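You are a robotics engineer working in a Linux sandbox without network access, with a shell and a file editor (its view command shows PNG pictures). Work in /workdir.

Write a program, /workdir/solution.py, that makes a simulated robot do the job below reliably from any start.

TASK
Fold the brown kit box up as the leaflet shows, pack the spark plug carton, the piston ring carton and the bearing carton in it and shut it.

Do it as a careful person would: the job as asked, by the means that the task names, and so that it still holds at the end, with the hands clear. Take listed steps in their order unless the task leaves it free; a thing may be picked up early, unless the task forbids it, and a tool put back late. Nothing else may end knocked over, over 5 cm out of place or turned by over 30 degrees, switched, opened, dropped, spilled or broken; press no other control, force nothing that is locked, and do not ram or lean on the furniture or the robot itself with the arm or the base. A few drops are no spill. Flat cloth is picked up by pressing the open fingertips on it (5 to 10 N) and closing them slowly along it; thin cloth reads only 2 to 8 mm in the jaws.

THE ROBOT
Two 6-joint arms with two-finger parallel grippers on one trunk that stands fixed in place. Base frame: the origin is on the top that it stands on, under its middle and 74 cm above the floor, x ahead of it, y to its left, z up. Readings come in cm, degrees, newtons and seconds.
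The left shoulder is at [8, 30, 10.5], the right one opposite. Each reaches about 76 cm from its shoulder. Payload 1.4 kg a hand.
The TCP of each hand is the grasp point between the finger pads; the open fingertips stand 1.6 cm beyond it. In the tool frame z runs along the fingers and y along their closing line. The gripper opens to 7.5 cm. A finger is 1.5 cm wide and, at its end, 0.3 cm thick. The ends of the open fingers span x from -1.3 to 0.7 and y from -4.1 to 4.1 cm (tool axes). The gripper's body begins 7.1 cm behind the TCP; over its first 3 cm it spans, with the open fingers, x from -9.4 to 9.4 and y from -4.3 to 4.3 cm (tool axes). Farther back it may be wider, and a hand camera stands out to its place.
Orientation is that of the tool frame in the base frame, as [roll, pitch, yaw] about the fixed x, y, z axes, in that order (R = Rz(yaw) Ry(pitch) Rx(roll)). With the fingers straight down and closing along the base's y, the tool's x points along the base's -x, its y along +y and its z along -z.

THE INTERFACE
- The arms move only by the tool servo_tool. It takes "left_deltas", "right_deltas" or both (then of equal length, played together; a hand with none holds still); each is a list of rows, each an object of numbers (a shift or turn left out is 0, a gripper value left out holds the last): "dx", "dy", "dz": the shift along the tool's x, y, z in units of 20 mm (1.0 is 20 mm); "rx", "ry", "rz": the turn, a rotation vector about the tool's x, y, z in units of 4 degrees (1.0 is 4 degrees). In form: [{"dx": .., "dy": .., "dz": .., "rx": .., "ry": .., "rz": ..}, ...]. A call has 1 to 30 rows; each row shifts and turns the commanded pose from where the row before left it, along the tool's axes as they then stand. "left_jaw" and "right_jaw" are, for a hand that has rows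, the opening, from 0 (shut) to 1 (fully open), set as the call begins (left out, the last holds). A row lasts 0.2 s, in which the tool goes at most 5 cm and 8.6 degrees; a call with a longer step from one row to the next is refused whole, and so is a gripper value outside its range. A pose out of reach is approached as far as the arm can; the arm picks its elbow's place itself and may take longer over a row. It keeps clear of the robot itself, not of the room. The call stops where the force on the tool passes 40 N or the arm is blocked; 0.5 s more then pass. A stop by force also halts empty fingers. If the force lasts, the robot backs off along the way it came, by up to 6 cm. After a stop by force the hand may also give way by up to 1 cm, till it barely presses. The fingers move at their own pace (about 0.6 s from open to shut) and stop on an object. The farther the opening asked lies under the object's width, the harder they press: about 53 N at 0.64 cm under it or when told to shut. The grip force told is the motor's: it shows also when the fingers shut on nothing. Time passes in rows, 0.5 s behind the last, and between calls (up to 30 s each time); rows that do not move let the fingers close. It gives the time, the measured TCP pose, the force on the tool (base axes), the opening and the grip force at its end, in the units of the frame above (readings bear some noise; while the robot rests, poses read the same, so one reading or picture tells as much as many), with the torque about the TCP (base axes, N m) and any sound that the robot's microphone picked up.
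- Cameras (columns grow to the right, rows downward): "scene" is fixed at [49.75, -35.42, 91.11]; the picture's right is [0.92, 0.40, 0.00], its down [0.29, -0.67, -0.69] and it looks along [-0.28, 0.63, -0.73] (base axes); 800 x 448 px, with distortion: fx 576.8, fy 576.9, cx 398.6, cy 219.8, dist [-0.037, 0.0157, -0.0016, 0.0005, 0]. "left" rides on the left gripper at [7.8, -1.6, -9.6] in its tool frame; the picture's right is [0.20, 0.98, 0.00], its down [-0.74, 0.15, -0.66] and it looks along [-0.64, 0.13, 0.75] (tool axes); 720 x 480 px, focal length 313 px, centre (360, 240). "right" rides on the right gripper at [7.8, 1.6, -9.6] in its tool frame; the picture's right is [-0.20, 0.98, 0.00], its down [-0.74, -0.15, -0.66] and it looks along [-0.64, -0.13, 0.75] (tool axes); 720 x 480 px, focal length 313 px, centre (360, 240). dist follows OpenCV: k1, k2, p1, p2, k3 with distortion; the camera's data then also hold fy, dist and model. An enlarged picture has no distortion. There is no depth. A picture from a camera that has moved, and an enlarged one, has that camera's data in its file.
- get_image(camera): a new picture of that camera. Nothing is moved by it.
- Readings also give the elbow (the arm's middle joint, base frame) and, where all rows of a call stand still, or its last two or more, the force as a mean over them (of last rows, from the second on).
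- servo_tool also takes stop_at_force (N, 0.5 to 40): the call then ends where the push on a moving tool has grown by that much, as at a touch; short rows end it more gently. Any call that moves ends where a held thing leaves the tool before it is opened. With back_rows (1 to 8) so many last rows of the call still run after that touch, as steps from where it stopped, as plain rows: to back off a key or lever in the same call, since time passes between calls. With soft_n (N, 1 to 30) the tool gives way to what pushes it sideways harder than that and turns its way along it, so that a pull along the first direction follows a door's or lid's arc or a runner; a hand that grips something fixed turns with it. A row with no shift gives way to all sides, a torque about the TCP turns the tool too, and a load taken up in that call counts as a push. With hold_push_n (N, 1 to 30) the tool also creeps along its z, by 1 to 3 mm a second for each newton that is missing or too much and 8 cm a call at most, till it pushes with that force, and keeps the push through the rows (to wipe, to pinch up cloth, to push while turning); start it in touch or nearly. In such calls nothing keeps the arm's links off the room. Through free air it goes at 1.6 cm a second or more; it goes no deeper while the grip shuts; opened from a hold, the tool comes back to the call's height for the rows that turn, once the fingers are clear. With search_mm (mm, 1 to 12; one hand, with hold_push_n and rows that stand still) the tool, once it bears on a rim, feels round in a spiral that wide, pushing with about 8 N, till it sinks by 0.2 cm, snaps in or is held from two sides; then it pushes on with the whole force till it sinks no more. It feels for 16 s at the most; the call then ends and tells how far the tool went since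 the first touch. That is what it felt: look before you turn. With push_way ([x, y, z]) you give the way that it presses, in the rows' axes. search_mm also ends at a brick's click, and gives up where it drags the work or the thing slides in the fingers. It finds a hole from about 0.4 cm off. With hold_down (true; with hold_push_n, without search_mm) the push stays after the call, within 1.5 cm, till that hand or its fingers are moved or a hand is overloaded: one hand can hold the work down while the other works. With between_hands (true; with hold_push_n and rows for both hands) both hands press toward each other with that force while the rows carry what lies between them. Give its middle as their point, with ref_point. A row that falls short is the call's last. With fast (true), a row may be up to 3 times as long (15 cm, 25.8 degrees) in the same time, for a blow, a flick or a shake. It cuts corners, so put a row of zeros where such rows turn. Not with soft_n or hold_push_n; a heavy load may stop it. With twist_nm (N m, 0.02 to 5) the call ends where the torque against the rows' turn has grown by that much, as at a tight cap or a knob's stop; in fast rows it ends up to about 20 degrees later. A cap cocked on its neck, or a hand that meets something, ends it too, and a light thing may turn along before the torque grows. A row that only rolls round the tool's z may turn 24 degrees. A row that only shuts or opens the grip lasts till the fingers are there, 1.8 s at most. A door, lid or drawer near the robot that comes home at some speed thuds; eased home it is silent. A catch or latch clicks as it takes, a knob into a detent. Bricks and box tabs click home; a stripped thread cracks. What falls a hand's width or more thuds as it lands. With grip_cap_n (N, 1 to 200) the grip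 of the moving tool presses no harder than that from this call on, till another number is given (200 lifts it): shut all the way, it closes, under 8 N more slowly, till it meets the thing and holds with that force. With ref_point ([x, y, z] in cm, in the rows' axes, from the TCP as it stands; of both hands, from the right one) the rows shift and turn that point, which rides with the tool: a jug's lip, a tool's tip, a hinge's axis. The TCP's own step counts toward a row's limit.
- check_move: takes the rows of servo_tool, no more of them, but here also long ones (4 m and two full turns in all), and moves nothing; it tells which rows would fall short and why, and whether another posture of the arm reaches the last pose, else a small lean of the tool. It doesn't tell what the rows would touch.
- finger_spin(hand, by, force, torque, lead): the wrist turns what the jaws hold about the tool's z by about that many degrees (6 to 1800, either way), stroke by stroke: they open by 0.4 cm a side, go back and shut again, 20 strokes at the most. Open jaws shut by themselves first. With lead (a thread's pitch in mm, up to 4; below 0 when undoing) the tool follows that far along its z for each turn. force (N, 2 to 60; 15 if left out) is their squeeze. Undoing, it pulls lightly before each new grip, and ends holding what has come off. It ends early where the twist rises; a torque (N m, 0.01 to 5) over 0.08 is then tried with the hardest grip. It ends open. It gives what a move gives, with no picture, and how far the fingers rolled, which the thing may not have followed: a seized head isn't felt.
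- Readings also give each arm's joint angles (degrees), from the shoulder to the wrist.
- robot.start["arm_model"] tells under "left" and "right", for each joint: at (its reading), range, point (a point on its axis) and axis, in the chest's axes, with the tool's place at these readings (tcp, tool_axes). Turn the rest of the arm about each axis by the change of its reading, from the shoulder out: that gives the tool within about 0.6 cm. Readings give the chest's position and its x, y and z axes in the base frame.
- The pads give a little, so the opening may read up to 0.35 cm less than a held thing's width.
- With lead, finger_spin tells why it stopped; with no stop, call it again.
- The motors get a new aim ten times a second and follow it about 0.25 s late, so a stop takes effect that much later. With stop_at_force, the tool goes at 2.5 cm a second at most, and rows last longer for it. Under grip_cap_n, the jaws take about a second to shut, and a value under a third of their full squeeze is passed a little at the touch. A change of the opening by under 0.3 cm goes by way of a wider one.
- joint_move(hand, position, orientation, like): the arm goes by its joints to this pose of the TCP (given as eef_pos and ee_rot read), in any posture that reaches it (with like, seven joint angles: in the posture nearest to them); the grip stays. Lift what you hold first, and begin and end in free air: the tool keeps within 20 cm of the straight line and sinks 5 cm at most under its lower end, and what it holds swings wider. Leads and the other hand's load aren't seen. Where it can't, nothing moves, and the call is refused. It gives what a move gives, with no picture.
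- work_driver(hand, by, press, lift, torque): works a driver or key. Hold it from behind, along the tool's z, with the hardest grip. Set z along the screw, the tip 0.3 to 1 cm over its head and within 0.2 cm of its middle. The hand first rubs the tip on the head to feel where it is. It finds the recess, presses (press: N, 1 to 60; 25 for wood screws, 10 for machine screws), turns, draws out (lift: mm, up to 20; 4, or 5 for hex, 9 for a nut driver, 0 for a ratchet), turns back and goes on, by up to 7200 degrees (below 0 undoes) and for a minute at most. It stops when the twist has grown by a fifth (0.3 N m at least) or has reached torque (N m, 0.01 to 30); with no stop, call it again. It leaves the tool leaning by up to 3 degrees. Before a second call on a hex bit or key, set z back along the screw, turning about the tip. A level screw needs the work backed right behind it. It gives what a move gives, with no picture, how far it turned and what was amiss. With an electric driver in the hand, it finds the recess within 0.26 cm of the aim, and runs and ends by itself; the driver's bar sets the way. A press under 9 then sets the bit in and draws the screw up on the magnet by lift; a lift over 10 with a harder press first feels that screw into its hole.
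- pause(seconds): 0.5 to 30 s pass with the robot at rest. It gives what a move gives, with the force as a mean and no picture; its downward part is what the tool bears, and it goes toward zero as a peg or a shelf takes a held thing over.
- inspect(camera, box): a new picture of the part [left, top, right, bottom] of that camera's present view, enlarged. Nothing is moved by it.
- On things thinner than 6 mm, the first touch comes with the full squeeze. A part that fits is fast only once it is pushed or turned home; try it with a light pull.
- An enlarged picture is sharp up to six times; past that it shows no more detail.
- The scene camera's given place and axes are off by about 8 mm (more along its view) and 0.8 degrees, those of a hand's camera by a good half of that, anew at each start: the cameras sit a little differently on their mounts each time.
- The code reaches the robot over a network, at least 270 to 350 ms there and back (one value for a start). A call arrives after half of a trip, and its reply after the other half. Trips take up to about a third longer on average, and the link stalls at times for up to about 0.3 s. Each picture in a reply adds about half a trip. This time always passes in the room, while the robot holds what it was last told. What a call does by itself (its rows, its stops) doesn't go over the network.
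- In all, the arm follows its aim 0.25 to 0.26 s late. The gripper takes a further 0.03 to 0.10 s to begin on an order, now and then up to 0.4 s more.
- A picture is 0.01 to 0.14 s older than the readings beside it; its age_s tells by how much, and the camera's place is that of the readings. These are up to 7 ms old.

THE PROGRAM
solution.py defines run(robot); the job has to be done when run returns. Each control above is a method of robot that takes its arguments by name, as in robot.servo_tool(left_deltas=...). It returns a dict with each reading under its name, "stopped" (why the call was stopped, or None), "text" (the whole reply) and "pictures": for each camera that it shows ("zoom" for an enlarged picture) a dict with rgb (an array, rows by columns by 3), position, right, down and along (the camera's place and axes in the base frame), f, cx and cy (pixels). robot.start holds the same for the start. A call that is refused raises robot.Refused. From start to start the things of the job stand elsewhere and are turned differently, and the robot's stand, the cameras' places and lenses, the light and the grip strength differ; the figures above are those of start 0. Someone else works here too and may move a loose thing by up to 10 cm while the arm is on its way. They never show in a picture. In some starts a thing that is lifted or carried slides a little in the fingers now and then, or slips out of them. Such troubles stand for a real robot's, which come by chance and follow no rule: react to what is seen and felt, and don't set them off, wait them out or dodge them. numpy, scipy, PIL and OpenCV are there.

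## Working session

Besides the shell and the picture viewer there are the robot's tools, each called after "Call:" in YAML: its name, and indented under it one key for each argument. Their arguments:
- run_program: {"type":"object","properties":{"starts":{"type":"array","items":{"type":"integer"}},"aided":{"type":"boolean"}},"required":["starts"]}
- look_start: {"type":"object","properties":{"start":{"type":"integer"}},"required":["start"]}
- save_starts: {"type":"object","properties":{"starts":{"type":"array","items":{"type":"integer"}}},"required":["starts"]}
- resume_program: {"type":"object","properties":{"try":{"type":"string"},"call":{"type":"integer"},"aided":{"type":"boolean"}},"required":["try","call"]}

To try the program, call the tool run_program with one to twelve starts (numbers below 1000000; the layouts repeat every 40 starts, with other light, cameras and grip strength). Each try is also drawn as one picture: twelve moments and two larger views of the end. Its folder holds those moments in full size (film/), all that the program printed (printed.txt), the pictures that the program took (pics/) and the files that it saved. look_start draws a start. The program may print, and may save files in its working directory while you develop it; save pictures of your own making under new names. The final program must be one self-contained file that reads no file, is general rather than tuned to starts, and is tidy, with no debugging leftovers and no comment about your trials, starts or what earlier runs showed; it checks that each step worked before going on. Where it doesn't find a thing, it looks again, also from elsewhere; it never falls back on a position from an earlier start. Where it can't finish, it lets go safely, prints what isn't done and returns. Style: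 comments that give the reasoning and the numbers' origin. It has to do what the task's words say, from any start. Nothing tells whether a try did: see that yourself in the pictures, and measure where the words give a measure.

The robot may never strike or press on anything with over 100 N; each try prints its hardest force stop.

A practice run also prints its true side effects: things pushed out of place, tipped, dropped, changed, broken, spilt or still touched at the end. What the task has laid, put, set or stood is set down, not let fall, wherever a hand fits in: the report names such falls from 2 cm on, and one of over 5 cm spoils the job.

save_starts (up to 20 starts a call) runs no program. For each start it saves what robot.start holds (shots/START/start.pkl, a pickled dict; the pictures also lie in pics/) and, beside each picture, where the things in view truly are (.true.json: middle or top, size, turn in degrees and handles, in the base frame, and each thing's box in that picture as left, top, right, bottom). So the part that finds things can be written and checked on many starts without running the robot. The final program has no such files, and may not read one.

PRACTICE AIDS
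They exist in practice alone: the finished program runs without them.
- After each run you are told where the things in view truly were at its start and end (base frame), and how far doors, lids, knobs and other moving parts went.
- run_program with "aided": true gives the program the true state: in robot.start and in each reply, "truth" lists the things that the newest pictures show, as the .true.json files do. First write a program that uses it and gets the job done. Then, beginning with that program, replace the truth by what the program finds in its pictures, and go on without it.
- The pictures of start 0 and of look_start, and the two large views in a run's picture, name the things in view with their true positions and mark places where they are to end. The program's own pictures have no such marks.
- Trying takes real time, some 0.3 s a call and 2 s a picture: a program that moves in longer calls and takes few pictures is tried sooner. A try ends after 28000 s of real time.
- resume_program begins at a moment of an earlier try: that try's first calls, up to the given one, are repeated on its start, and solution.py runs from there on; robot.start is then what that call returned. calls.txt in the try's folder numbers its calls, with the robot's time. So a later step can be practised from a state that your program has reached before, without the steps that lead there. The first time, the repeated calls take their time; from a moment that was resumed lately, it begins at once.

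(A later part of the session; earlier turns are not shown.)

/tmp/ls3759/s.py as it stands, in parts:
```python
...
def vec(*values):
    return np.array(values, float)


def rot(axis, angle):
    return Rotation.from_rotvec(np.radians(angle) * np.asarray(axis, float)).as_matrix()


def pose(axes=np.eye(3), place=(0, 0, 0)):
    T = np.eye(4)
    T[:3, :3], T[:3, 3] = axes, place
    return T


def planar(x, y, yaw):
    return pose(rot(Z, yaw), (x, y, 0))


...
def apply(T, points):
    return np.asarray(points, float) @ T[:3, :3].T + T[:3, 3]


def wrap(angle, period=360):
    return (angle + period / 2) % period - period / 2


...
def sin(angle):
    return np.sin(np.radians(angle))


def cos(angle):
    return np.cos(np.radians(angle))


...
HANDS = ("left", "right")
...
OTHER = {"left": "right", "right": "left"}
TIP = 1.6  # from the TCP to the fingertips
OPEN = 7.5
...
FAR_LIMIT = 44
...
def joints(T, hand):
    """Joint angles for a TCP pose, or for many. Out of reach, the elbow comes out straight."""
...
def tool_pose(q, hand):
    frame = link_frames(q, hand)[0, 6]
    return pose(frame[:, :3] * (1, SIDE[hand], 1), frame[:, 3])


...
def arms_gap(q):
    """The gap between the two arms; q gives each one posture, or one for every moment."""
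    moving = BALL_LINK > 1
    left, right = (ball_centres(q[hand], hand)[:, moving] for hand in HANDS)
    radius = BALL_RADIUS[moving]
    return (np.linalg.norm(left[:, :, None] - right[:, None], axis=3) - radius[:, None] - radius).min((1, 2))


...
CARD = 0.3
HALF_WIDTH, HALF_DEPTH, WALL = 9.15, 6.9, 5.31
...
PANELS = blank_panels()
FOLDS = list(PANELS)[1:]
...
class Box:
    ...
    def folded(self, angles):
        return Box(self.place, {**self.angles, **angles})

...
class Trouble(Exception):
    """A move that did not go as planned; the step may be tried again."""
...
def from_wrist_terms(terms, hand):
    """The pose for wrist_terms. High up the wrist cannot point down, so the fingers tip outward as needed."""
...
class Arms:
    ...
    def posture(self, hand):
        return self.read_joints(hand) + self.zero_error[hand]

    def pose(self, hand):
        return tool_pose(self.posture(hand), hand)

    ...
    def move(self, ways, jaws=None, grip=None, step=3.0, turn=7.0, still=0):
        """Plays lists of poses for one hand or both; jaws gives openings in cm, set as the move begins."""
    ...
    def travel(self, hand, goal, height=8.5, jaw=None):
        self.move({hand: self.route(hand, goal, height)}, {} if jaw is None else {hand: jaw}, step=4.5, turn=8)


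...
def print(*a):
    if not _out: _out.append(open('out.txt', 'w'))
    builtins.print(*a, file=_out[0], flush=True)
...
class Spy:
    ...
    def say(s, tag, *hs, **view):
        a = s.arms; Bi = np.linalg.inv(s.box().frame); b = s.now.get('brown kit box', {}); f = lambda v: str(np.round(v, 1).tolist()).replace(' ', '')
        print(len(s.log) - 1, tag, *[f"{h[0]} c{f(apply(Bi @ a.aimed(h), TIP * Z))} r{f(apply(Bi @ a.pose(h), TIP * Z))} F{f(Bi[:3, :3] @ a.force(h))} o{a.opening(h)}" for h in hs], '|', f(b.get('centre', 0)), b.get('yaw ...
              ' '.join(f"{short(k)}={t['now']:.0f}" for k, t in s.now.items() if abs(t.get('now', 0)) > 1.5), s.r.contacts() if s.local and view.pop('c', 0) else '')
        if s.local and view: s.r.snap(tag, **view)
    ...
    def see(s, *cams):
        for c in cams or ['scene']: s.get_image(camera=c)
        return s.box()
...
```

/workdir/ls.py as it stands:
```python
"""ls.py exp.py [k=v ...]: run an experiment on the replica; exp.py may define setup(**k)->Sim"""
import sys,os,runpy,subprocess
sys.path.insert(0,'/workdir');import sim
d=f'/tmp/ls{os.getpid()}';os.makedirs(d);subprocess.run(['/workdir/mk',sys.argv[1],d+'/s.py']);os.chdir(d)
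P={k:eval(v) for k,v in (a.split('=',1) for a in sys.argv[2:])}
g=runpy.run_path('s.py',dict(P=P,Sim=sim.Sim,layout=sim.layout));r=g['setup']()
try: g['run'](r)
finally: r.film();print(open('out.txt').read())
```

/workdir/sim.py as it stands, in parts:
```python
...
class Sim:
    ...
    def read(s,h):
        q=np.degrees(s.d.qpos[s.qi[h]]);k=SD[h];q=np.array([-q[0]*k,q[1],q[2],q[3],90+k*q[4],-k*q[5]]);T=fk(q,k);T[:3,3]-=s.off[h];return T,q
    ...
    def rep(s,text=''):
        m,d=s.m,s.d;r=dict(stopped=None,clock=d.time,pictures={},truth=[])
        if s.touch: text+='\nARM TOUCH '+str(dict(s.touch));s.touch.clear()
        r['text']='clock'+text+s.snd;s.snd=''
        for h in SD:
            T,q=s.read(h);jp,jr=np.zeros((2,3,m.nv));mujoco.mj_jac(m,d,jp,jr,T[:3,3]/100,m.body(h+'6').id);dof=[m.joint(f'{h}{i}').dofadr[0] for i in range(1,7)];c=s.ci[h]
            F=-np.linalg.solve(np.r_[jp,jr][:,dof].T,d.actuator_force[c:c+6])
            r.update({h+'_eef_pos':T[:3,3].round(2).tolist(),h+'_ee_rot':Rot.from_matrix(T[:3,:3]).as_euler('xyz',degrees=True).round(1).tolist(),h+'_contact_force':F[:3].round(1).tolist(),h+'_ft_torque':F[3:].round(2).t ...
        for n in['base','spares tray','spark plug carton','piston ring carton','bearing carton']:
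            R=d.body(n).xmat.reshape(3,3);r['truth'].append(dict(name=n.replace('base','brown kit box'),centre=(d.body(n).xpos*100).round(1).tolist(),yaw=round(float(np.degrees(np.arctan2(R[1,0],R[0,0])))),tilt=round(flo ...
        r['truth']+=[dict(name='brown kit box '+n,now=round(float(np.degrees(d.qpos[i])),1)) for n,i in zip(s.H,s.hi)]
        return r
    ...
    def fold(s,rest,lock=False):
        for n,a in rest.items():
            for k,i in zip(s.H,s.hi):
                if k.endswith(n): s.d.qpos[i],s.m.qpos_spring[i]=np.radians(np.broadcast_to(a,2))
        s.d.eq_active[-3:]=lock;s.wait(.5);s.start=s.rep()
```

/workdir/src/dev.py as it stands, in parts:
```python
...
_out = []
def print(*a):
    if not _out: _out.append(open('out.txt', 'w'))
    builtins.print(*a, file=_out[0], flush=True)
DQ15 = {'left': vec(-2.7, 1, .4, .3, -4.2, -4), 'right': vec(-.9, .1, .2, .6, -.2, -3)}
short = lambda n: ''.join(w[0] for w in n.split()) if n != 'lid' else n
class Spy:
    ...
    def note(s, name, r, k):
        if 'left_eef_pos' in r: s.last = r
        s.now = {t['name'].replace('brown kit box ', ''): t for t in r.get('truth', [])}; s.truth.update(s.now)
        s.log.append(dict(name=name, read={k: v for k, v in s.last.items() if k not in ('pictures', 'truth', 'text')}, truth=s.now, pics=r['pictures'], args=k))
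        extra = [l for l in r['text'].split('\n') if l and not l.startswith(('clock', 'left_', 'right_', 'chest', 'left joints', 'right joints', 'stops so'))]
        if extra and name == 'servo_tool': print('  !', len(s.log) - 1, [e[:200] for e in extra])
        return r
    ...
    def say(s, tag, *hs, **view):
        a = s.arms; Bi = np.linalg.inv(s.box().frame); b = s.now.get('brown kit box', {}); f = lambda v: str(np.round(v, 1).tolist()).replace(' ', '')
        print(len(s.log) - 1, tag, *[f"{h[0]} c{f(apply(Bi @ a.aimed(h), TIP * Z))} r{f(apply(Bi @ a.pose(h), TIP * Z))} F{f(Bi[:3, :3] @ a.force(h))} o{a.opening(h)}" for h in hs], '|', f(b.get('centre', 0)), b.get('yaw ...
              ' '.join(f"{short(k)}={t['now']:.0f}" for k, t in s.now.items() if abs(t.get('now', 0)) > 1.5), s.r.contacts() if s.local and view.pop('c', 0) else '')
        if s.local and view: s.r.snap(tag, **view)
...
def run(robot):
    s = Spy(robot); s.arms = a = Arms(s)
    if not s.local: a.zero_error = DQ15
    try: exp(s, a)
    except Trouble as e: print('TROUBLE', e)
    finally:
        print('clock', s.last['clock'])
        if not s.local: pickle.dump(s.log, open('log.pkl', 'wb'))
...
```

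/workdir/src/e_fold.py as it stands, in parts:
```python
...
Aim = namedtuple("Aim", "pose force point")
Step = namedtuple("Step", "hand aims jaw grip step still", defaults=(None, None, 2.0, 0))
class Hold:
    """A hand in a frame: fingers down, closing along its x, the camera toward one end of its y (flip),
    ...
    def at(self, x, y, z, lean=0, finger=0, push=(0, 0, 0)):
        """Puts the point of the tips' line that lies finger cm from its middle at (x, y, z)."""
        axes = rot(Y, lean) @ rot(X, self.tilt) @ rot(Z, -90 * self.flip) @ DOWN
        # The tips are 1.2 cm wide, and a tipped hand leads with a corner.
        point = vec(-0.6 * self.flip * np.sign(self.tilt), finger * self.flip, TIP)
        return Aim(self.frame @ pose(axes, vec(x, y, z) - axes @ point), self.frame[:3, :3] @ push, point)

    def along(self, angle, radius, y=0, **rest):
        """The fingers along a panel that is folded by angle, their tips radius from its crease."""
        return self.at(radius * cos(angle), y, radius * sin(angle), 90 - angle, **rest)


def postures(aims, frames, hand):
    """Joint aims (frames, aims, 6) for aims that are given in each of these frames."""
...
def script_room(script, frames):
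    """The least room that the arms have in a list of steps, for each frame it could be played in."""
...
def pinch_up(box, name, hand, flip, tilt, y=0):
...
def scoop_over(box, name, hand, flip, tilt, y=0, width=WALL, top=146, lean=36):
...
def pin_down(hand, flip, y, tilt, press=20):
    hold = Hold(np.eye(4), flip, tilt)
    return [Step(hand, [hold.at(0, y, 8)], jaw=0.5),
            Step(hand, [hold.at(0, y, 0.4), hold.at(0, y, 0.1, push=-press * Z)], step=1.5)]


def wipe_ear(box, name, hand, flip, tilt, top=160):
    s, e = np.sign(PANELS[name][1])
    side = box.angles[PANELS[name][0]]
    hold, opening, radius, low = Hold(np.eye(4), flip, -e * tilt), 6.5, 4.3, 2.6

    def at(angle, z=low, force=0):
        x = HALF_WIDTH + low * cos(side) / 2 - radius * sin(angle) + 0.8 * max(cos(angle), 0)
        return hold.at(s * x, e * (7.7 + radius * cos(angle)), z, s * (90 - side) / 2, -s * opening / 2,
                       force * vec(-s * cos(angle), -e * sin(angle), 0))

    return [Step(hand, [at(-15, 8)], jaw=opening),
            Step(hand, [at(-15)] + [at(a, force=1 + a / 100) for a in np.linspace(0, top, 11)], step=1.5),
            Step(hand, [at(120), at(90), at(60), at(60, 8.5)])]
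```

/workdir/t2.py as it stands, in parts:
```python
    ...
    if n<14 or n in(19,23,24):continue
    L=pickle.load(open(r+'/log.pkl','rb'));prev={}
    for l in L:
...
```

```bash
cd /workdir
cat >> src/e_fold.py <<'EOF'


def grip_wall(box, name, hand, flip, tilt=0, y=0):
    hold, angle = Hold(box.crease(name), flip, tilt), box.angles[name]
    return [Step(hand, [hold.along(angle, WALL + 2.5, y)], jaw=3.5),
            Step(hand, [hold.along(angle, 2.3, y)]),
            Step(hand, [], jaw=0, grip=45, still=3)]


def let_go(gripping):
    return [Step(gripping[0].hand, [], jaw=3.0, still=1), gripping[0]._replace(jaw=None)]


def moved(aim, by, force=None):
    return Aim(by @ aim.pose, by[:3, :3] @ aim.force if force is None else force, aim.point)


def carry(box, name, hand, flip, tilt, frames):
    """Slides the box through these frames by a wall that stands."""
    start = grip_wall(box, name, hand, flip, tilt)
    return ([step._replace(aims=[moved(aim, frames[0]) for aim in step.aims]) for step in start]
            + [Step(hand, [moved(start[1].aims[0], frame) for frame in frames], step=3, still=1)]
            + [step._replace(aims=[moved(aim, frames[-1]) for aim in step.aims]) for step in let_go(start)])


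def drag(spot, hand, flip, tilt, frames):
    """Slides a flat thing through these frames under the open fingertips, which stand along its y.
    They hold on it with a friction of about 1, and it on the bench with about 0.4."""
    hold, press = Hold(pose(rot(Z, 90), spot), flip, tilt), 14
    ways = np.gradient([apply(frame, spot) for frame in frames], axis=0)
    ways /= np.hypot(np.linalg.norm(ways, axis=1), 0.3)[:, None]
    down = hold.at(0, 0, -0.2, push=-press * Z)
    return [Step(hand, [moved(hold.at(0, 0, 4), frames[0])], jaw=OPEN),
            Step(hand, [moved(hold.at(0, 0, 0.2), frames[0]), moved(down, frames[0])]
                 + [moved(down, frame, press * (0.45 * way - Z)) for frame, way in zip(frames, ways)], still=2),
            Step(hand, [moved(aim, frames[-1]) for aim in (down, hold.at(0, 0, 0), hold.at(0, 0, 4))])]


def tip_box(box, name, wall, hand, flip, tilt, y=0, by=50):
    """Folds the front or the back wall against the bench, by tipping the box over that crease."""
    start, crease = grip_wall(box, wall, hand, flip, tilt, y), box.crease(name)
    arc = [moved(start[1].aims[0], crease @ pose(rot(Y, a)) @ np.linalg.inv(crease), -4 * a / by * Z)
           for a in np.linspace(0, by, 7)]
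    return start + [Step(hand, arc, still=1), Step(hand, arc[::-1])] + let_go(start)
EOF
cat > src/f_job.py <<'EOF'


# ---------------------------------------------------------------- the job

FLIPS = (1, -1)
POSTS = vec((0, 0), (6, 30), (6, -30))  # the pole and the arms' feet; only flat card passes under them
TRAY_HALF = vec(6.5, 12.5)
PLACES = vec(*itertools.product(range(16, 33, 2), range(-40, 41, 3), range(-180, 180, 10)))


def frames_of(places):
    x, y, yaw = np.transpose(places)
    return np.array([[cos(yaw), -sin(yaw), 0 * x, x], [sin(yaw), cos(yaw), 0 * x, y],
                     [0 * x, 0 * x, 1 + 0 * x, 0 * x], [0 * x, 0 * x, 0 * x, 1 + 0 * x]]).transpose(2, 0, 1)


def choices(*lists):
    return itertools.product(*lists)


class Job:
    def __init__(self, arms, eyes):
        self.arms, self.eyes = arms, eyes
        self.box, self.tray = None, None

    def look(self, *names):
        self.box, self.tray = self.eyes.look(names)

    def park(self, hand):
        goal = from_wrist_terms(vec(-10, 28, 15, 10, 90, 0), hand)
        if abs(joints(goal, hand) - self.arms.posture(hand)).max() > 5:
            self.arms.travel(hand, goal)

    def play(self, script, frame=np.eye(4)):
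        arms, waiting = self.arms, set(HANDS)
        aims = [postures(step.aims, [frame], step.hand)[0] if step.aims else [] for step in script]
        first = script[0].hand
        own = np.vstack([q for step, q in zip(script, aims) if step.hand == first and step.aims])
        if arms_gap({first: own, OTHER[first]: arms.posture(OTHER[first])}).min() < 5:
            self.park(OTHER[first])
        for step, q in zip(script, aims):
            hand, poses = step.hand, [tool_pose(each, step.hand) for each in q]
            if hand in waiting:
                waiting.remove(hand)
                arms.travel(hand, poses[0], jaw=step.jaw)
            else:
                arms.move({hand: poses}, {} if step.jaw is None else {hand: step.jaw}, step.grip, step.step,
                          still=step.still)
            self.eyes.note(step)

    def roomiest(self, scripts, frame=np.eye(4)):
        """The first of the scripts that has ample room, else the one with the most."""
        rooms = np.minimum([script_room(script, [frame])[0] for script in scripts], 2.5)
        return scripts[int(np.argmax(rooms))], rooms.max()

    def clear_at(self, box, places):
        """Whether the box would lie clear of the tray, the robot and the leaflet at each place."""
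        corners = box.at((0, 0, 0)).corners()
        corners = np.vstack([corners, (corners + corners * (-1, 1, 1)) / 2])
        points = np.einsum("fij,nj->fni", frames_of(places), np.insert(corners, 3, 1, 1))
        on_tray = (abs(points @ np.linalg.inv(planar(*self.tray)).T)[..., :2] < TRAY_HALF + 1).all(2)
        at_post = (np.linalg.norm(points[:, :, None, :2] - POSTS, axis=3).min(2) < 7) & (corners[:, 2] > 0.7)
        return ~(on_tray | at_post | (points[..., 0] > FAR_LIMIT) | (points[..., 0] < -8)).any(1)

    def way_to(self, goal):
        """Places that lead the box to goal, drawn in where it would swing out; and how many are not clear."""
        start, change, ways = self.box.place, goal - self.box.place, []
        corners = self.box.at((0, 0, 0)).corners()
        for turn in (wrap(change[2]), wrap(change[2]) - np.copysign(360, wrap(change[2]))):
            share = np.linspace(0, 1, 3 + int(np.hypot(*change[:2]) / 4 + abs(turn) / 10))[:, None]
            way = start + share * (*change[:2], turn)
            reach = frames_of(way)[:, 0, :3] @ corners.T
            way[1:, 0] = np.clip(way[:, 0], -7.9 - reach.min(1), FAR_LIMIT - 0.1 - reach.max(1))[1:]
            ways.append((np.sum(~self.clear_at(self.box, way)[2:]), way))
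        return min(ways, key=lambda pair: pair[0])

    def move_box(self, goal):
        for attempt in range(6):
            miss = goal - self.box.place
            if attempt and np.hypot(*miss[:2]) < 1.5 and abs(wrap(miss[2])) < 4:
                return
            frames, box = frames_of(self.way_to(goal)[1]), self.box.at((0, 0, 0))
            walls = [name for name in ("left side", "right side") if box.angles[name] > 60]
            spots = [(x * s, y, CARD) for x, y in ((11.8, 7.2), (11.8, -7.2), (10.4, 19.3)) for s in (1, -1)]
            # One hold may not last the whole way; then the next takes over.
            for count in range(len(frames), 1, -1):
                ways = list(choices(HANDS, FLIPS, (0, 20, -20), [frames[:count]]))
                script, room = self.roomiest(
                    [carry(box, name, *way) for way in ways for name in walls]
                    or [drag(spot, *way) for way in ways for spot in spots])
                if room > 1.5:
                    break
            self.play(script)
            self.look()

    def work(self, scripts, after=None):
        """Plays the best of scripts(box), after moving the box to where the arms have room for it."""
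        for attempt in range(4):
            box = self.box.at((0, 0, 0))
            options, result = scripts(box), box.folded(after or {})
            script, room = self.roomiest(options, self.box.frame)
            if room > (1.5, 0.5)[attempt > 0] and (attempt or self.clear_at(result, [self.box.place])[0]):
                return self.play(script, self.box.frame)
            places = PLACES[self.clear_at(box, PLACES) & self.clear_at(result, PLACES)]
            rooms = np.max([script_room(script, frames_of(places)) for script in options], 0)
            change = places - self.box.place
            worth = np.minimum(rooms, 3.5) - np.hypot(*change.T[:2]) / 40 - abs(wrap(change[:, 2])) / 120
            goal = min(places[np.argsort(-worth)[:12]], key=lambda place: self.way_to(place)[0])
            print('goal', goal, rooms[(places == goal).all(1)], 'here', round(room, 1))
            self.move_box(goal)
        raise Trouble("no room for the arms")

    def raise_side(self, name):
        def whole(box, hand, flip, tilt, y):
            raised = box.folded({name: max(box.angles[name], 15)})
            return pinch_up(box, name, hand, flip, tilt / 2, y), scoop_over(raised, name, hand, flip, tilt, y)

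        ways = [(hand, flip, tilt, y) for tilt, y, hand, flip in choices((0, -20, 20), (0, -3, 3), HANDS, FLIPS)]
        for attempt in range(5):
            if self.box.angles[name] > 68:
                return
            if self.box.angles[name] < 12:
                self.work(lambda box: [pinch_up(box, name, h, f, t / 2, y) for h, f, t, y in ways], {name: 76})
            else:
                self.work(lambda box: [scoop_over(box, name, *way) for way in ways], {name: 76})
            self.look(name)
        raise Trouble("side")

    def fold_ear(self, name):
        e = np.sign(PANELS[name][1][1])
        for attempt in range(3):
            if self.box.angles[name] > 70:
                return

            def scripts(box):
                return [pin + wipe_ear(box, name, hand, e, tilt) + lift_pin(pin)
                        for tilt, hand, flip in choices((32, 22), HANDS, FLIPS)
                        for pin in [pin_down(OTHER[hand], flip, -14 * e, 20 * e)]]
            self.work(scripts)
            self.look(name)
EOF
cat >> src/e_fold.py <<'EOF'


def lift_pin(pin):
    return [Step(pin[0].hand, [pin[1].aims[0], pin[0].aims[0]], step=3)]
EOF
cat > x/lib.py <<'EOF'
P=globals().get('P',{})
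class TrueEyes:
    verbose=0;view={}
    def __init__(e,s): e.s=s
    def look(e,names):
        s=e.s;seen=set()
        for c in('scene',getattr(e,'h','left'),OTHER[getattr(e,'h','left')]):
            s.see(c);seen|=set(s.now)
            if seen>={'brown kit box',*names}: break
        s.now={k:s.truth[k] for k in seen};s.say('look');t=s.truth.get('spares tray',dict(centre=(28,48),yaw=18));return s.box(),(*t['centre'][:2],t['yaw'])
    def note(e,step):
        e.h=step.hand
        if e.verbose: e.s.say('  step',step.hand,**e.view)
def job(s,a):
    j=Job(a,TrueEyes(s));j.look(*FOLDS);return j
EOF
cat > x/r2.py <<'EOF'
def setup(): return Sim((26.2,-11.6,148),(28.5,48,18))
def exp(s,a):
    j=job(s,a)
    for n in('left side','right side'): j.raise_side(n)
    for n in('left back ear','right back ear','left front ear','right front ear'): j.fold_ear(n)
EOF
time python3 ls.py x/r2.py | cut -c1-220
```

```text
1 look | [26.2,-11.6,0.1] 148   
8 look | [25.3,-10.7,0.2] 149  ls=17 
goal [ 24. -10. 140.] [3.83] here 1.3
13 look | [24.5,-10.3,0.1] 142  ls=17 
22 look | [24.7,-10.7,0.1] 143  ls=80 
29 look | [25.6,-11.2,0.1] 141  ls=80 rs=18 
goal [ 24. -10.  40.] [5.87] here -0.1
36 look | [23.8,-10.9,0.2] 40  ls=80 rs=18 
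45 look | [24.2,-10.5,0.2] 40  ls=80 rs=79 
goal [ 30. -13.  10.] [3.74] here -1.6
53 look | [29.9,-12.9,0.1] 10  ls=80 rs=79 
60 look | [30.0,-12.8,0.1] 10  lbe=86 ls=80 rs=79 
67 look | [30.0,-12.7,0.1] 10  lbe=86 ls=80 rs=80 rbe=88 
goal [32. -7. 10.] [3.66] here -1.0
74 look | [31.8,-7.3,0.2] 10  lbe=86 ls=80 rs=79 rbe=88 
81 look | [31.8,-7.3,0.2] 10  lfe=86 lbe=86 ls=80 rs=79 rbe=88 
goal [28. -7.  0.] [3.6] here -1.0
89 look | [27.5,-7.6,0.2] 0  lfe=86 lbe=86 ls=80 rs=79 rbe=88 
96 look | [27.6,-7.6,0.2] 0  lfe=86 lbe=86 rfe=89 ls=80 rs=80 rbe=88 
clock 195.02000000020308

real	0m55.126s
user	0m53.953s
sys	0m1.325s
```

```bash
cd /workdir; ./mk x/r2.py; tail -3 runs/026_start15/calls.txt | cut -c1-150
```

```text
15 34.1 s servo_tool
16 35.9 s servo_tool
17 36.2 s get_image
```

Call:
resume_program:
  try: "026_start15"
  call: 17
  aided: true

```text
start 15: the program ran to its end; ended at 305 s after 116 calls; force stops 0; side effects: kit tray was pushed out of place; picture: runs/027_start15/film.png
truly, at the start (base frame, cm): brown kit box middle [27.0, -10.2, 0.2], turned 138.0 degrees; spark plug carton middle [29.8, 34.4, 1.5], turned 13.0 degrees; brown kit box inside top [26.8, -10.3, 0.3], turned 138.0 degrees; piston ring carton middle [31.6, 26.9, 1.3], turned 13.0 degrees; bearing carton middle [33.6, 18.7, 1.4], turned 13.0 degrees; spares tray middle [31.7, 26.5, 0.5], turned 13.0 degrees; brown kit box left back ear middle [29.3, -25.2, 0.2], turned to 0.0 degrees (shut 90.0, open 0.0); brown kit box left side middle [35.7, -18.2, 0.2], turned to -0.0 degrees (shut 90.0, open 0.0); brown kit box left lid wing middle [22.1, -31.4, 0.2], turned to 0.0 degrees (shut 90.0, open 0.0); brown kit box left front ear middle [42.1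, -11.1, 0.2], turned to -0.0 degrees (shut 90.0, open 0.0); brown kit box back wall middle [20.5, -17.3, 0.2], turned to -0.0 degrees (shut 90.0, open 0.0); brown kit box lid middle [14.4, -24.0, 0.2], turned to 0.0 degrees (shut 90.0, open 0.0); brown kit box front wall middle [33.4, -3.1, 0.2], turned to -0.0 degrees (shut 90.0, open 0.0); brown kit box inner wall middle [37.4, 1.3, 0.2], turned to 0.0 degrees (shut 90.0, open 0.0); brown kit box right front ear middle [24.6, 4.7, 0.2], turned to -0.0 degrees (shut 90.0, open 0.0); brown kit box wall top middle [35.4, -0.9, 0.2], turned to -0.0 degrees (shut 90.0, open 0.0)
truly, at the end (base frame, cm): brown kit box middle [25.5, 1.7, 0.2], turned 2.0 degrees; spark plug carton middle [26.0, 55.6, 1.5], turned 18.0 degrees; brown kit box inside top [25.5, 1.9, 0.3], turned 2.0 degrees; piston ring carton middle [28.4, 48.2, 1.3], turned 18.0 degrees; bearing carton middle [30.9, 40.2, 1.4], turned 18.0 degrees; brown kit box left side middle [15.1, 1.5, 2.5], turned to 62.5 degrees (shut 90.0, open 0.0); brown kit box right side middle [35.8, 2.0, 2.6], turned to 64.0 degrees (shut 90.0, open 0.0); brown kit box left back ear middle [17.5, 8.3, 3.9], turned to 86.3 degrees (shut 90.0, open 0.0); brown kit box left front ear middle [17.9, -5.3, 3.9], turned to 84.3 degrees (shut 90.0, open 0.0); brown kit box right back ear middle [33.0, 9.1, 3.8], turned to 78.3 degrees (shut 90.0, open 0.0); brown kit box right front ear middle [36.1, -7.5, 2.5], turned to -1.2 degrees (shut 90.0, open 0.0); brown kit box back wall middle [25.2, 11.3, 0.2], turned to -0.0 degrees (shut 90.0, open 0.0); brown kit box front wall middle [25.7, -7.8, 0.2], turned to 0.1 degrees (shut 90.0, open 0.0); brown kit box wall top middle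 [25.8, -10.8, 0.2], turned to -0.4 degrees (shut 90.0, open 0.0); brown kit box left lid wing middle [14.3, 20.4, 0.2], turned to 0.2 degrees (shut 90.0, open 0.0); brown kit box right lid wing middle [35.6, 21.0, 0.2], turned to 0.2 degrees (shut 90.0, open 0.0)
truly, parts that move: brown kit box left back ear turns from 90 (shut) to 0 (open) degrees: 0 at the start, -9.3 to 167.3 on the way, 86.3 at the end; brown kit box left side turns from 90 (shut) to 0 (open) degrees: -0 at the start, -0 to 141.6 on the way, 62.5 at the end; brown kit box left lid wing turns from 90 (shut) to 0 (open) degrees: 0 at the start, 0 to 0.2 on the way, 0.2 at the end; brown kit box left front ear turns from 90 (shut) to 0 (open) degrees: -0 at the start, -9.2 to 163.5 on the way, 84.3 at the end; brown kit box back wall turns from 90 (shut) to 0 (open) degrees: -0 at the start, -1.1 to 0.2 on the way, -0 at the end; brown kit box lid turns from 90 (shut) to 0 (open) degrees: 0 at the start, -0.1 to 0.4 on the way, 0 at the end; brown kit box front wall turns from 90 (shut) to 0 (open) degrees: -0 at the start, -0.1 to 0.9 on the way, 0.1 at the end; brown kit box inner wall turns from 90 (shut) to 0 (open) degrees: 0 at the start, 0 to 0.8 on the way, 0.6 at the end
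```

```bash
cd /workdir; ./pr | cut -c1-220
```

```text
3 look | [26.2,-11.6,0.2] 148.0   
10 look | [25.5,-11.5,0.2] 149.0  ls=22 
goal [ 24. -10. 140.] [3.89] here 1.0
15 look | [24.8,-10.2,0.2] 143.0  ls=22 
24 look | [25.7,-10.0,0.2] 142.0  ls=76 
31 look | [25.9,-10.2,0.2] 142.0  rs=22 ls=75 
goal [ 24. -10.  40.] [5.87] here -0.0
38 look | [24.0,-9.3,0.2] 40.0  rs=21 ls=74 
47 look | [23.9,-10.0,0.2] 40.0  rs=74 ls=74 
goal [28. -7.  0.] [3.57] here -2.6
55 look | [28.1,-6.9,0.2] 0.0  rs=74 ls=73 
62 look | [28.1,-6.8,0.2] 0.0  lbe=86 rs=74 ls=65 
71 look | [28.0,-6.8,0.2] 0.0  lbe=86 rs=74 rbe=2 ls=65 
78 look | [28.0,-6.7,0.2] 0.0  lbe=86 rs=64 rbe=78 
goal [30.  2. 10.] [2.48] here -1.0
85 look | [30.0,1.8,0.2] 10.0  lbe=86 rs=64 rbe=78 ls=64 
92 look | [30.0,1.9,0.2] 10.0  lbe=86 rbe=78 lfe=84 ls=66 
goal [24.  2.  0.] [4.15] here -4.6
100 look | [27.1,1.9,0.2] 5.0  lbe=86 rs=64 rbe=78 lfe=84 ls=65 
107 look | [26.3,1.9,0.2] 4.0  lbe=86 rs=64 rbe=78 lfe=84 ls=63 
115 look | [25.5,1.7,0.2] 2.0  lbe=86 lfe=84 ls=62 
  ! 116 ['left hand out of reach, approached as far as the arm can: row 15 (row 15: joint 6 at its end (1 is at the shoulder); short by 1.4 cm and 3.0 degrees)']
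TROUBLE a pose was out of reach
clock 304.7
```

```bash
cd /workdir; cat > lg.py <<'EOF'
import sys,glob,pickle,subprocess
exec(subprocess.run('cat src/[a-e]_*.py src/dev.py',shell=True,capture_output=True,text=True).stdout.replace('def print(','def _p('))
d=sorted(glob.glob('runs/*'))[-1] if len(sys.argv)<4 else glob.glob(f'runs/{sys.argv[3]}*')[0];L=pickle.load(open(d+'/log.pkl','rb'));B=np.eye(4);f=lambda v:str(np.round(v,1).tolist()).replace(' ','')
for i,l in enumerate(L):
    b=l['truth'].get('brown kit box')
    if b: B=planar(*b['centre'][:2],b['yaw'])
    if int(sys.argv[1])<=i<=int(sys.argv[2]) and l['name']=='servo_tool':
        r=l['read'];o=[]
        for h in HANDS:
            if h+'_deltas' in l['args']:
                q=joints(pose(Rotation.from_euler('xyz',r[h+'_ee_rot'],degrees=True).as_matrix(),r[h+'_eef_pos']),h)+DQ15[h]
                o+=[h[0],len(l['args'][h+'_deltas']),f(apply(np.linalg.inv(B)@tool_pose(q,h),TIP*Z)),'F'+f(B[:3,:3].T@r[h+'_contact_force']),r[h+'_opening']]
        print(i,*o,b and (f(b['centre']),b['yaw']),' '.join(f"{short(k)}={t['now']:.0f}" for k,t in l['truth'].items() if abs(t.get('now',0))>1.5))
EOF
python3 lg.py 56 70; python3 lg.py 93 106
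```

```text
56 r 26 [0.1,-13.6,8.5] F[2.1,0.2,1.2] 0.61 ('[28.1,-6.9,0.2]', 0.0) rs=74 ls=73
57 r 10 [-0.3,-14.0,0.1] F[-0.2,-1.1,20.5] 0.61 ('[28.1,-6.9,0.2]', 0.0) rs=74 ls=73
58 l 17 [-14.9,11.5,7.8] F[0.7,-1.4,1.9] 6.52 ('[28.1,-6.9,0.2]', 0.0) ls=73 rs=74
59 l 16 [-12.4,3.3,2.2] F[0.6,1.5,0.8] 6.52 ('[28.1,-6.9,0.2]', 0.0) lbe=167 ls=65 rs=74
60 l 10 [-9.6,9.5,8.5] F[-0.2,-0.6,-1.6] 6.52 ('[28.1,-6.9,0.2]', 0.0) lbe=87 ls=65 rs=74
61 r 5 [-0.1,-13.5,8.6] F[-0.6,0.4,-0.8] 0.61 ('[28.1,-6.8,0.2]', 0.0) lbe=86 ls=65 rs=74
63 r 3 [0.1,-13.4,8.9] F[0.6,-0.6,0.8] 0.61 ('[28.1,-6.8,0.2]', 0.0) lbe=86 ls=65 rs=74
64 r 10 [-0.3,-13.9,0.1] F[-1.6,-1.8,21.8] 0.61 ('[28.1,-6.8,0.2]', 0.0) lbe=86 ls=65 rs=74
65 l 8 [14.6,11.5,8.1] F[-1.3,1.2,-0.4] 6.52 ('[28.1,-6.8,0.2]', 0.0) rs=74 ls=65
66 l 16 [13.5,3.1,2.9] F[-2.4,1.9,-1.0] 6.52 ('[28.1,-6.8,0.2]', 0.0) rs=92 rbe=2 ls=65
67 l 10 [9.4,9.5,8.3] F[-0.1,-0.4,-1.3] 6.52 ('[28.0,-6.8,0.2]', 0.0) rbe=2 rs=74 ls=65
68 r 5 [0.0,-13.3,8.6] F[-0.1,-0.5,-1.1] 0.61 ('[28.0,-6.8,0.2]', 0.0) rbe=2 rs=74 lbe=86
93 r 18 [-3.1,-37.0,15.2] F[-2.1,0.5,-1.3] 6.52 ('[30.0,1.9,0.2]', 10.0) lbe=86 rbe=78 ls=66 rs=64 lfe=84
94 l 8 [-12.6,0.2,7.3] F[0.5,0.3,1.8] 3.55 ('[30.0,1.9,0.2]', 10.0) ls=66 lbe=86 lfe=84 rbe=78 rs=64
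95 l 3 [-10.2,0.3,2.1] F[-1.2,-1.4,0.2] 3.55 ('[30.0,1.9,0.2]', 10.0) ls=66 lbe=86 lfe=84 rbe=78 rs=64
96 l 4 [-9.8,0.4,2.1] F[-1.2,1.0,1.5] 0.22 ('[29.8,1.8,0.2]', 10.0) ls=65 lbe=86 lfe=84 rbe=78 rs=64
97 l 4 [-10.0,0.2,2.2] F[0.1,-3.1,-1.0] 0.22 ('[27.1,1.9,0.2]', 5.0) ls=65 lbe=86 lfe=84 rbe=78 rs=64
98 l 2 [-10.0,0.2,2.2] F[0.1,-2.5,-1.2] 3.01 ('[27.1,1.9,0.2]', 5.0) ls=65 lbe=86 lfe=84 rbe=78 rs=64
99 l 3 [-12.3,0.3,7.4] F[0.3,0.3,-1.1] 3.01 ('[27.1,1.9,0.2]', 5.0) ls=65 lbe=86 lfe=84 rbe=78 rs=64
101 l 3 [-12.6,0.2,7.4] F[1.0,-0.7,1.5] 3.51 ('[27.1,1.9,0.2]', 5.0) ls=65 lbe=86 lfe=84 rbe=78 rs=64
102 l 3 [-10.3,0.2,2.2] F[0.8,0.0,0.8] 3.51 ('[27.1,1.9,0.2]', 5.0) ls=65 lbe=86 lfe=84 rbe=78 rs=64
103 l 4 [-9.9,0.4,2.1] F[1.3,1.4,-0.1] 0.22 ('[27.0,1.8,0.2]', 5.0) ls=63 lbe=86 lfe=84 rbe=78 rs=64
104 l 3 [-10.1,0.3,2.2] F[0.5,-2.5,0.2] 0.22 ('[26.3,1.9,0.2]', 4.0) ls=63 lbe=86 lfe=84 rbe=78 rs=64
105 l 2 [-10.1,0.4,2.2] F[0.4,-1.7,1.6] 3.01 ('[26.3,1.9,0.2]', 4.0) ls=63 lbe=86 lfe=84 rbe=78 rs=64
106 l 3 [-12.7,0.6,7.3] F[0.8,-0.2,-0.9] 3.01 ('[26.3,1.9,0.2]', 4.0) ls=63 lbe=86 lfe=84 rbe=78 rs=64
```

```bash
cd /workdir
python3 - <<'EOF'
s=open('src/e_fold.py').read()
s=s.replace("""radius * sin(angle) + 0.8 * max(cos(angle), 0)""","""radius * sin(angle) + (1 + 2 * cos(side)) * max(cos(angle), 0)""").replace("at(-15, 8)","at(-22, 8)").replace("[at(-15)]","[at(-22)]")
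open('src/e_fold.py','w').write(s)
EOF
cat > x/r3.py <<'EOF'
def setup():
    r=Sim((28.1,-6.9,0),(28.5,48,18));r.fold({'side':74});return r
def split(sc,i,n=2): return sc[:i]+[sc[i]._replace(aims=sc[i].aims[k:k+n]) for k in range(0,len(sc[i].aims),n)]+sc[i+1:]
def exp(s,a):
    j=job(s,a);j.eyes.verbose=1;b=j.box.at((0,0,0));s.see()
    pin=pin_down('right',-1,-14,20)
    j.play(pin+split(wipe_ear(b,'left back ear','left',1,32),1),j.box.frame)
EOF
python3 ls.py x/r3.py | cut -c1-220; ./mk x/r3.py
```

```text
1 look | [28.1,-6.9,0.1] 0  ls=74 rs=74 
3   step r c[-0.0,-13.4,8.2] r[-0.0,-13.5,8.4] F[4.1,-0.6,3.2] o0.5 | [28.1,-6.9,0.1] 0  ls=74 rs=74 
4   step r c[-3.3,-15.1,-2.2] r[-0.7,-13.7,0.5] F[0.8,-1.8,26.1] o0.5 | [28.1,-6.9,0.1] 0  ls=74 rs=74 
5   step l c[-15.8,11.2,7.9] r[-15.8,11.3,8.0] F[2.0,-1.4,3.2] o6.5 | [28.1,-6.9,0.2] 0  ls=74 rs=74 
6   step l c[-14.0,11.4,2.6] r[-14.1,11.6,2.4] F[-3.4,2.1,2.1] o6.5 | [28.2,-6.9,0.2] 0  lbe=2 ls=75 rs=74 
7   step l c[-11.3,10.3,2.9] r[-11.6,11.0,2.5] F[-4.8,5.4,-0.1] o6.5 | [28.2,-6.9,0.2] 0  lbe=30 ls=80 rs=74 
8   step l c[-9.2,8.0,3.2] r[-9.5,9.0,2.5] F[-4.8,5.6,-0.1] o6.5 | [28.2,-6.9,0.1] 0  lbe=70 ls=84 rs=74 
9   step l c[-8.6,5.4,3.2] r[-8.8,6.9,2.3] F[-1.6,8.2,-0.1] o6.5 | [28.2,-6.9,0.2] 0  lbe=102 ls=90 rs=74 
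10   step l c[-10.2,3.4,3.0] r[-9.9,4.9,2.4] F[-0.4,9.4,1.1] o6.5 | [28.2,-6.9,0.1] 0  lbe=135 ls=83 rs=74 
11   step l c[-12.6,2.7,2.5] r[-11.6,3.8,2.3] F[1.5,8.4,1.1] o6.51 | [28.2,-6.9,0.1] 0  lbe=154 ls=69 rs=74 
12   step l c[-9.9,9.3,8.4] r[-9.7,9.0,8.7] F[1.9,0.4,-3.1] o6.5 | [28.2,-6.9,0.1] 0  lbe=86 ls=75 rs=74 
clock 20.23999999999966
```

Call:
resume_program:
  try: "027_start15"
  call: 72
  aided: true

```text
start 15: the program ran to its end; ended at 191 s after 14 calls; force stops 0; side effects: kit tray was pushed out of place; kit box inner is still touched; picture: runs/028_start15/film.png
truly, at the start (base frame, cm): brown kit box middle [27.0, -10.2, 0.2], turned 138.0 degrees; spark plug carton middle [29.8, 34.4, 1.5], turned 13.0 degrees; brown kit box inside top [26.8, -10.3, 0.3], turned 138.0 degrees; piston ring carton middle [31.6, 26.9, 1.3], turned 13.0 degrees; bearing carton middle [33.6, 18.7, 1.4], turned 13.0 degrees; spares tray middle [31.7, 26.5, 0.5], turned 13.0 degrees; brown kit box left back ear middle [29.3, -25.2, 0.2], turned to 0.0 degrees (shut 90.0, open 0.0); brown kit box left side middle [35.7, -18.2, 0.2], turned to -0.0 degrees (shut 90.0, open 0.0); brown kit box left lid wing middle [22.1, -31.4, 0.2], turned to 0.0 degrees (shut 90.0, open 0.0); brown kit box left front ear middle [42.1, -11.1, 0.2], turned to -0.0 degrees (shut 90.0, open 0.0); brown kit box back wall middle [20.5, -17.3, 0.2], turned to -0.0 degrees (shut 90.0, open 0.0); brown kit box lid middle [14.4, -24.0, 0.2], turned to 0.0 degrees (shut 90.0, open 0.0); brown kit box front wall middle [33.4, -3.1, 0.2], turned to -0.0 degrees (shut 90.0, open 0.0); brown kit box inner wall middle [37.4, 1.3, 0.2], turned to 0.0 degrees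 (shut 90.0, open 0.0); brown kit box right front ear middle [24.6, 4.7, 0.2], turned to -0.0 degrees (shut 90.0, open 0.0); brown kit box wall top middle [35.4, -0.9, 0.2], turned to -0.0 degrees (shut 90.0, open 0.0)
truly, at the end (base frame, cm): brown kit box middle [28.1, -6.9, 0.2], turned 0.0 degrees; spark plug carton middle [26.0, 55.6, 1.5], turned 18.0 degrees; brown kit box inside top [28.1, -6.7, 0.3], turned 0.0 degrees; piston ring carton middle [28.4, 48.2, 1.3], turned 18.0 degrees; bearing carton middle [30.9, 40.2, 1.4], turned 18.0 degrees; brown kit box wall top middle [28.1, -19.4, 0.1], turned to -0.5 degrees (shut 90.0, open 0.0); brown kit box inner wall middle [28.1, -22.4, 0.1], turned to 0.7 degrees (shut 90.0, open 0.0); brown kit box front wall middle [28.1, -16.5, 0.2], turned to 0.0 degrees (shut 90.0, open 0.0); brown kit box left back ear middle [20.2, 0.1, 3.9], turned to 82.9 degrees (shut 90.0, open 0.0); brown kit box right front ear middle [38.0, -16.4, 2.7], turned to -1.0 degrees (shut 90.0, open 0.0); brown kit box left front ear middle [17.6, -16.4, 2.4], turned to -0.9 degrees (shut 90.0, open 0.0); brown kit box left lid wing middle [17.4, 12.1, 0.2], turned to 0.2 degrees (shut 90.0, open 0.0); brown kit box left side middle [17.6, -6.9, 2.5], turned to 60.6 degrees (shut 90.0, open 0.0); brown kit box back wall middle [28.1, 2.7, 0.2], turned to -0.1 degrees (shut 90.0, open 0.0); brown kit box lid middle [28.1, 11.8, 0.2], turned to 0.1 degrees (shut 90.0, open 0.0); brown kit box right side middle [38.0, -6.9, 2.7], turned to 73.5 degrees (shut 90.0, open 0.0)
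truly, parts that move: brown kit box left back ear turns from 90 (shut) to 0 (open) degrees: 0 at the start, -9.3 to 160.9 on the way, 82.9 at the end; brown kit box left side turns from 90 (shut) to 0 (open) degrees: -0 at the start, -0 to 141.6 on the way, 60.6 at the end; brown kit box left lid wing turns from 90 (shut) to 0 (open) degrees: 0 at the start, 0 to 0.2 on the way, 0.2 at the end; brown kit box left front ear turns from 90 (shut) to 0 (open) degrees: -0 at the start, -9.2 to 0.2 on the way, -0.9 at the end; brown kit box back wall turns from 90 (shut) to 0 (open) degrees: -0 at the start, -1.1 to 0.1 on the way, -0.1 at the end; brown kit box lid turns from 90 (shut) to 0 (open) degrees: 0 at the start, -0.1 to 0.2 on the way, 0.1 at the end; brown kit box front wall turns from 90 (shut) to 0 (open) degrees: -0 at the start, -0.1 to 0.9 on the way, 0 at the end; brown kit box inner wall turns from 90 (shut) to 0 (open) degrees: 0 at the start, 0 to 0.7 on the way, 0.7 at the end
```

```bash
cd /workdir; ./pr | cut -c1-220
```

```text
3 look | [28.1,-6.9,0.2] 0.0  rs=74 ls=73 
5   step r c[-0.0,-13.4,8.2] r[-0.1,-13.3,8.7] F[1.2,-0.3,1.1] o0.61 | [28.1,-6.9,0.2] 0.0  ls=73 rs=74 
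6   step r c[-3.3,-15.1,-2.2] r[-0.5,-13.4,0.3] F[-0.7,-0.6,19.3] o0.63 | [28.1,-6.9,0.2] 0.0  ls=73 rs=74 
7   step l c[-15.9,11.2,7.8] r[-15.9,11.5,7.9] F[1.1,0.7,0.6] o6.52 | [28.1,-6.9,0.2] 0.0  ls=73 rs=74 
8   step l c[-13.9,11.4,2.6] r[-14.0,11.7,2.3] F[-0.1,1.2,1.7] o6.52 | [28.1,-6.9,0.2] 0.0  ls=73 rs=74 
9   step l c[-11.3,10.3,2.9] r[-11.7,11.1,2.3] F[-1.3,3.7,-1.7] o6.52 | [28.1,-6.9,0.2] 0.0  lbe=12 ls=88 rs=74 
10   step l c[-9.1,8.0,3.2] r[-9.6,9.4,2.2] F[-1.1,3.1,0.0] o6.52 | [28.1,-6.9,0.2] 0.0  lbe=51 ls=90 rs=74 
11   step l c[-8.5,5.4,3.2] r[-8.9,6.7,2.4] F[-0.7,2.2,0.2] o6.52 | [28.1,-6.9,0.2] 0.0 1 lbe=102 ls=90 rs=74 
12   step l c[-10.1,3.4,3.0] r[-10.2,4.3,2.4] F[-0.3,3.2,0.0] o6.52 | [28.1,-6.9,0.2] 0.0  lbe=137 ls=75 rs=74 
13   step l c[-12.6,2.7,2.5] r[-12.2,3.3,2.1] F[1.1,1.3,-0.9] o6.52 | [28.1,-6.9,0.2] 0.0  lbe=161 ls=59 rs=74 
14   step l c[-9.8,9.3,8.3] r[-9.9,9.6,8.4] F[0.7,0.7,-1.2] o6.52 | [28.1,-6.9,0.2] 0.0  lbe=83 ls=61 rs=74 
clock 190.9
```

```bash
cd /workdir; for r in 019 020 021 022 023 024 025; do echo -n "$r: "; python3 - <<EOF
import re
o=[]
for l in open('runs/${r}_start15/out.txt'):
    m=re.search(r"'right side': ([-\d.]+)",l)
    if m: o.append(l.split()[1]+':'+m.group(1))
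print(' '.join(o)[:900])
EOF
done
```

```text
019: pin:35.7 push90:35.5 rel:35.5 push110:35.5 rel:35.5 again:35.5 held:35.5 rel:35.5 push130:35.5 rel:35.5 push150:35.5 rel:35.5 push175:35.5 rel:34.9 push200:34.3 rel:33.0 rest:32.9 rev:32.8 rel:32.8 rev:32.8 rel:32.8 rev:32.8 rel:32.8 rev:32.8 rel:32.8
020: pin:35.7 push90:35.7 rel:27.4 push110:27.4 rel:27.4 again:27.4 held:27.4 rel:26.3 push130:27.5 rel:27.5 push150:21.0 rel:21.0 push175:14.4 rel:14.4 push200:13.7 rel:13.7 rest:13.8
021: pin:35.7
022: pin:35.7 push90:63.0 rel:34.2 push110:77.6 rel:39.5 again:78.9 held:80.1 rel:40.1 push130:97.3 rel:57.1 push150:104.9 rel:78.3 push175:114.2 rel:93.0 push200:111.5 rel:94.0 rest:93.1
023: 
024: 
025: at:35.7 grip:56.8 bend:127.8 back:77.1 open:68.2 bend:141.1 back:86.3 open:78.7 bend:145.0 back:88.9 open:83.8 rev:69.1 open:83.8 rev:54.7 open:77.7 rev:39.8 open:64.1
```

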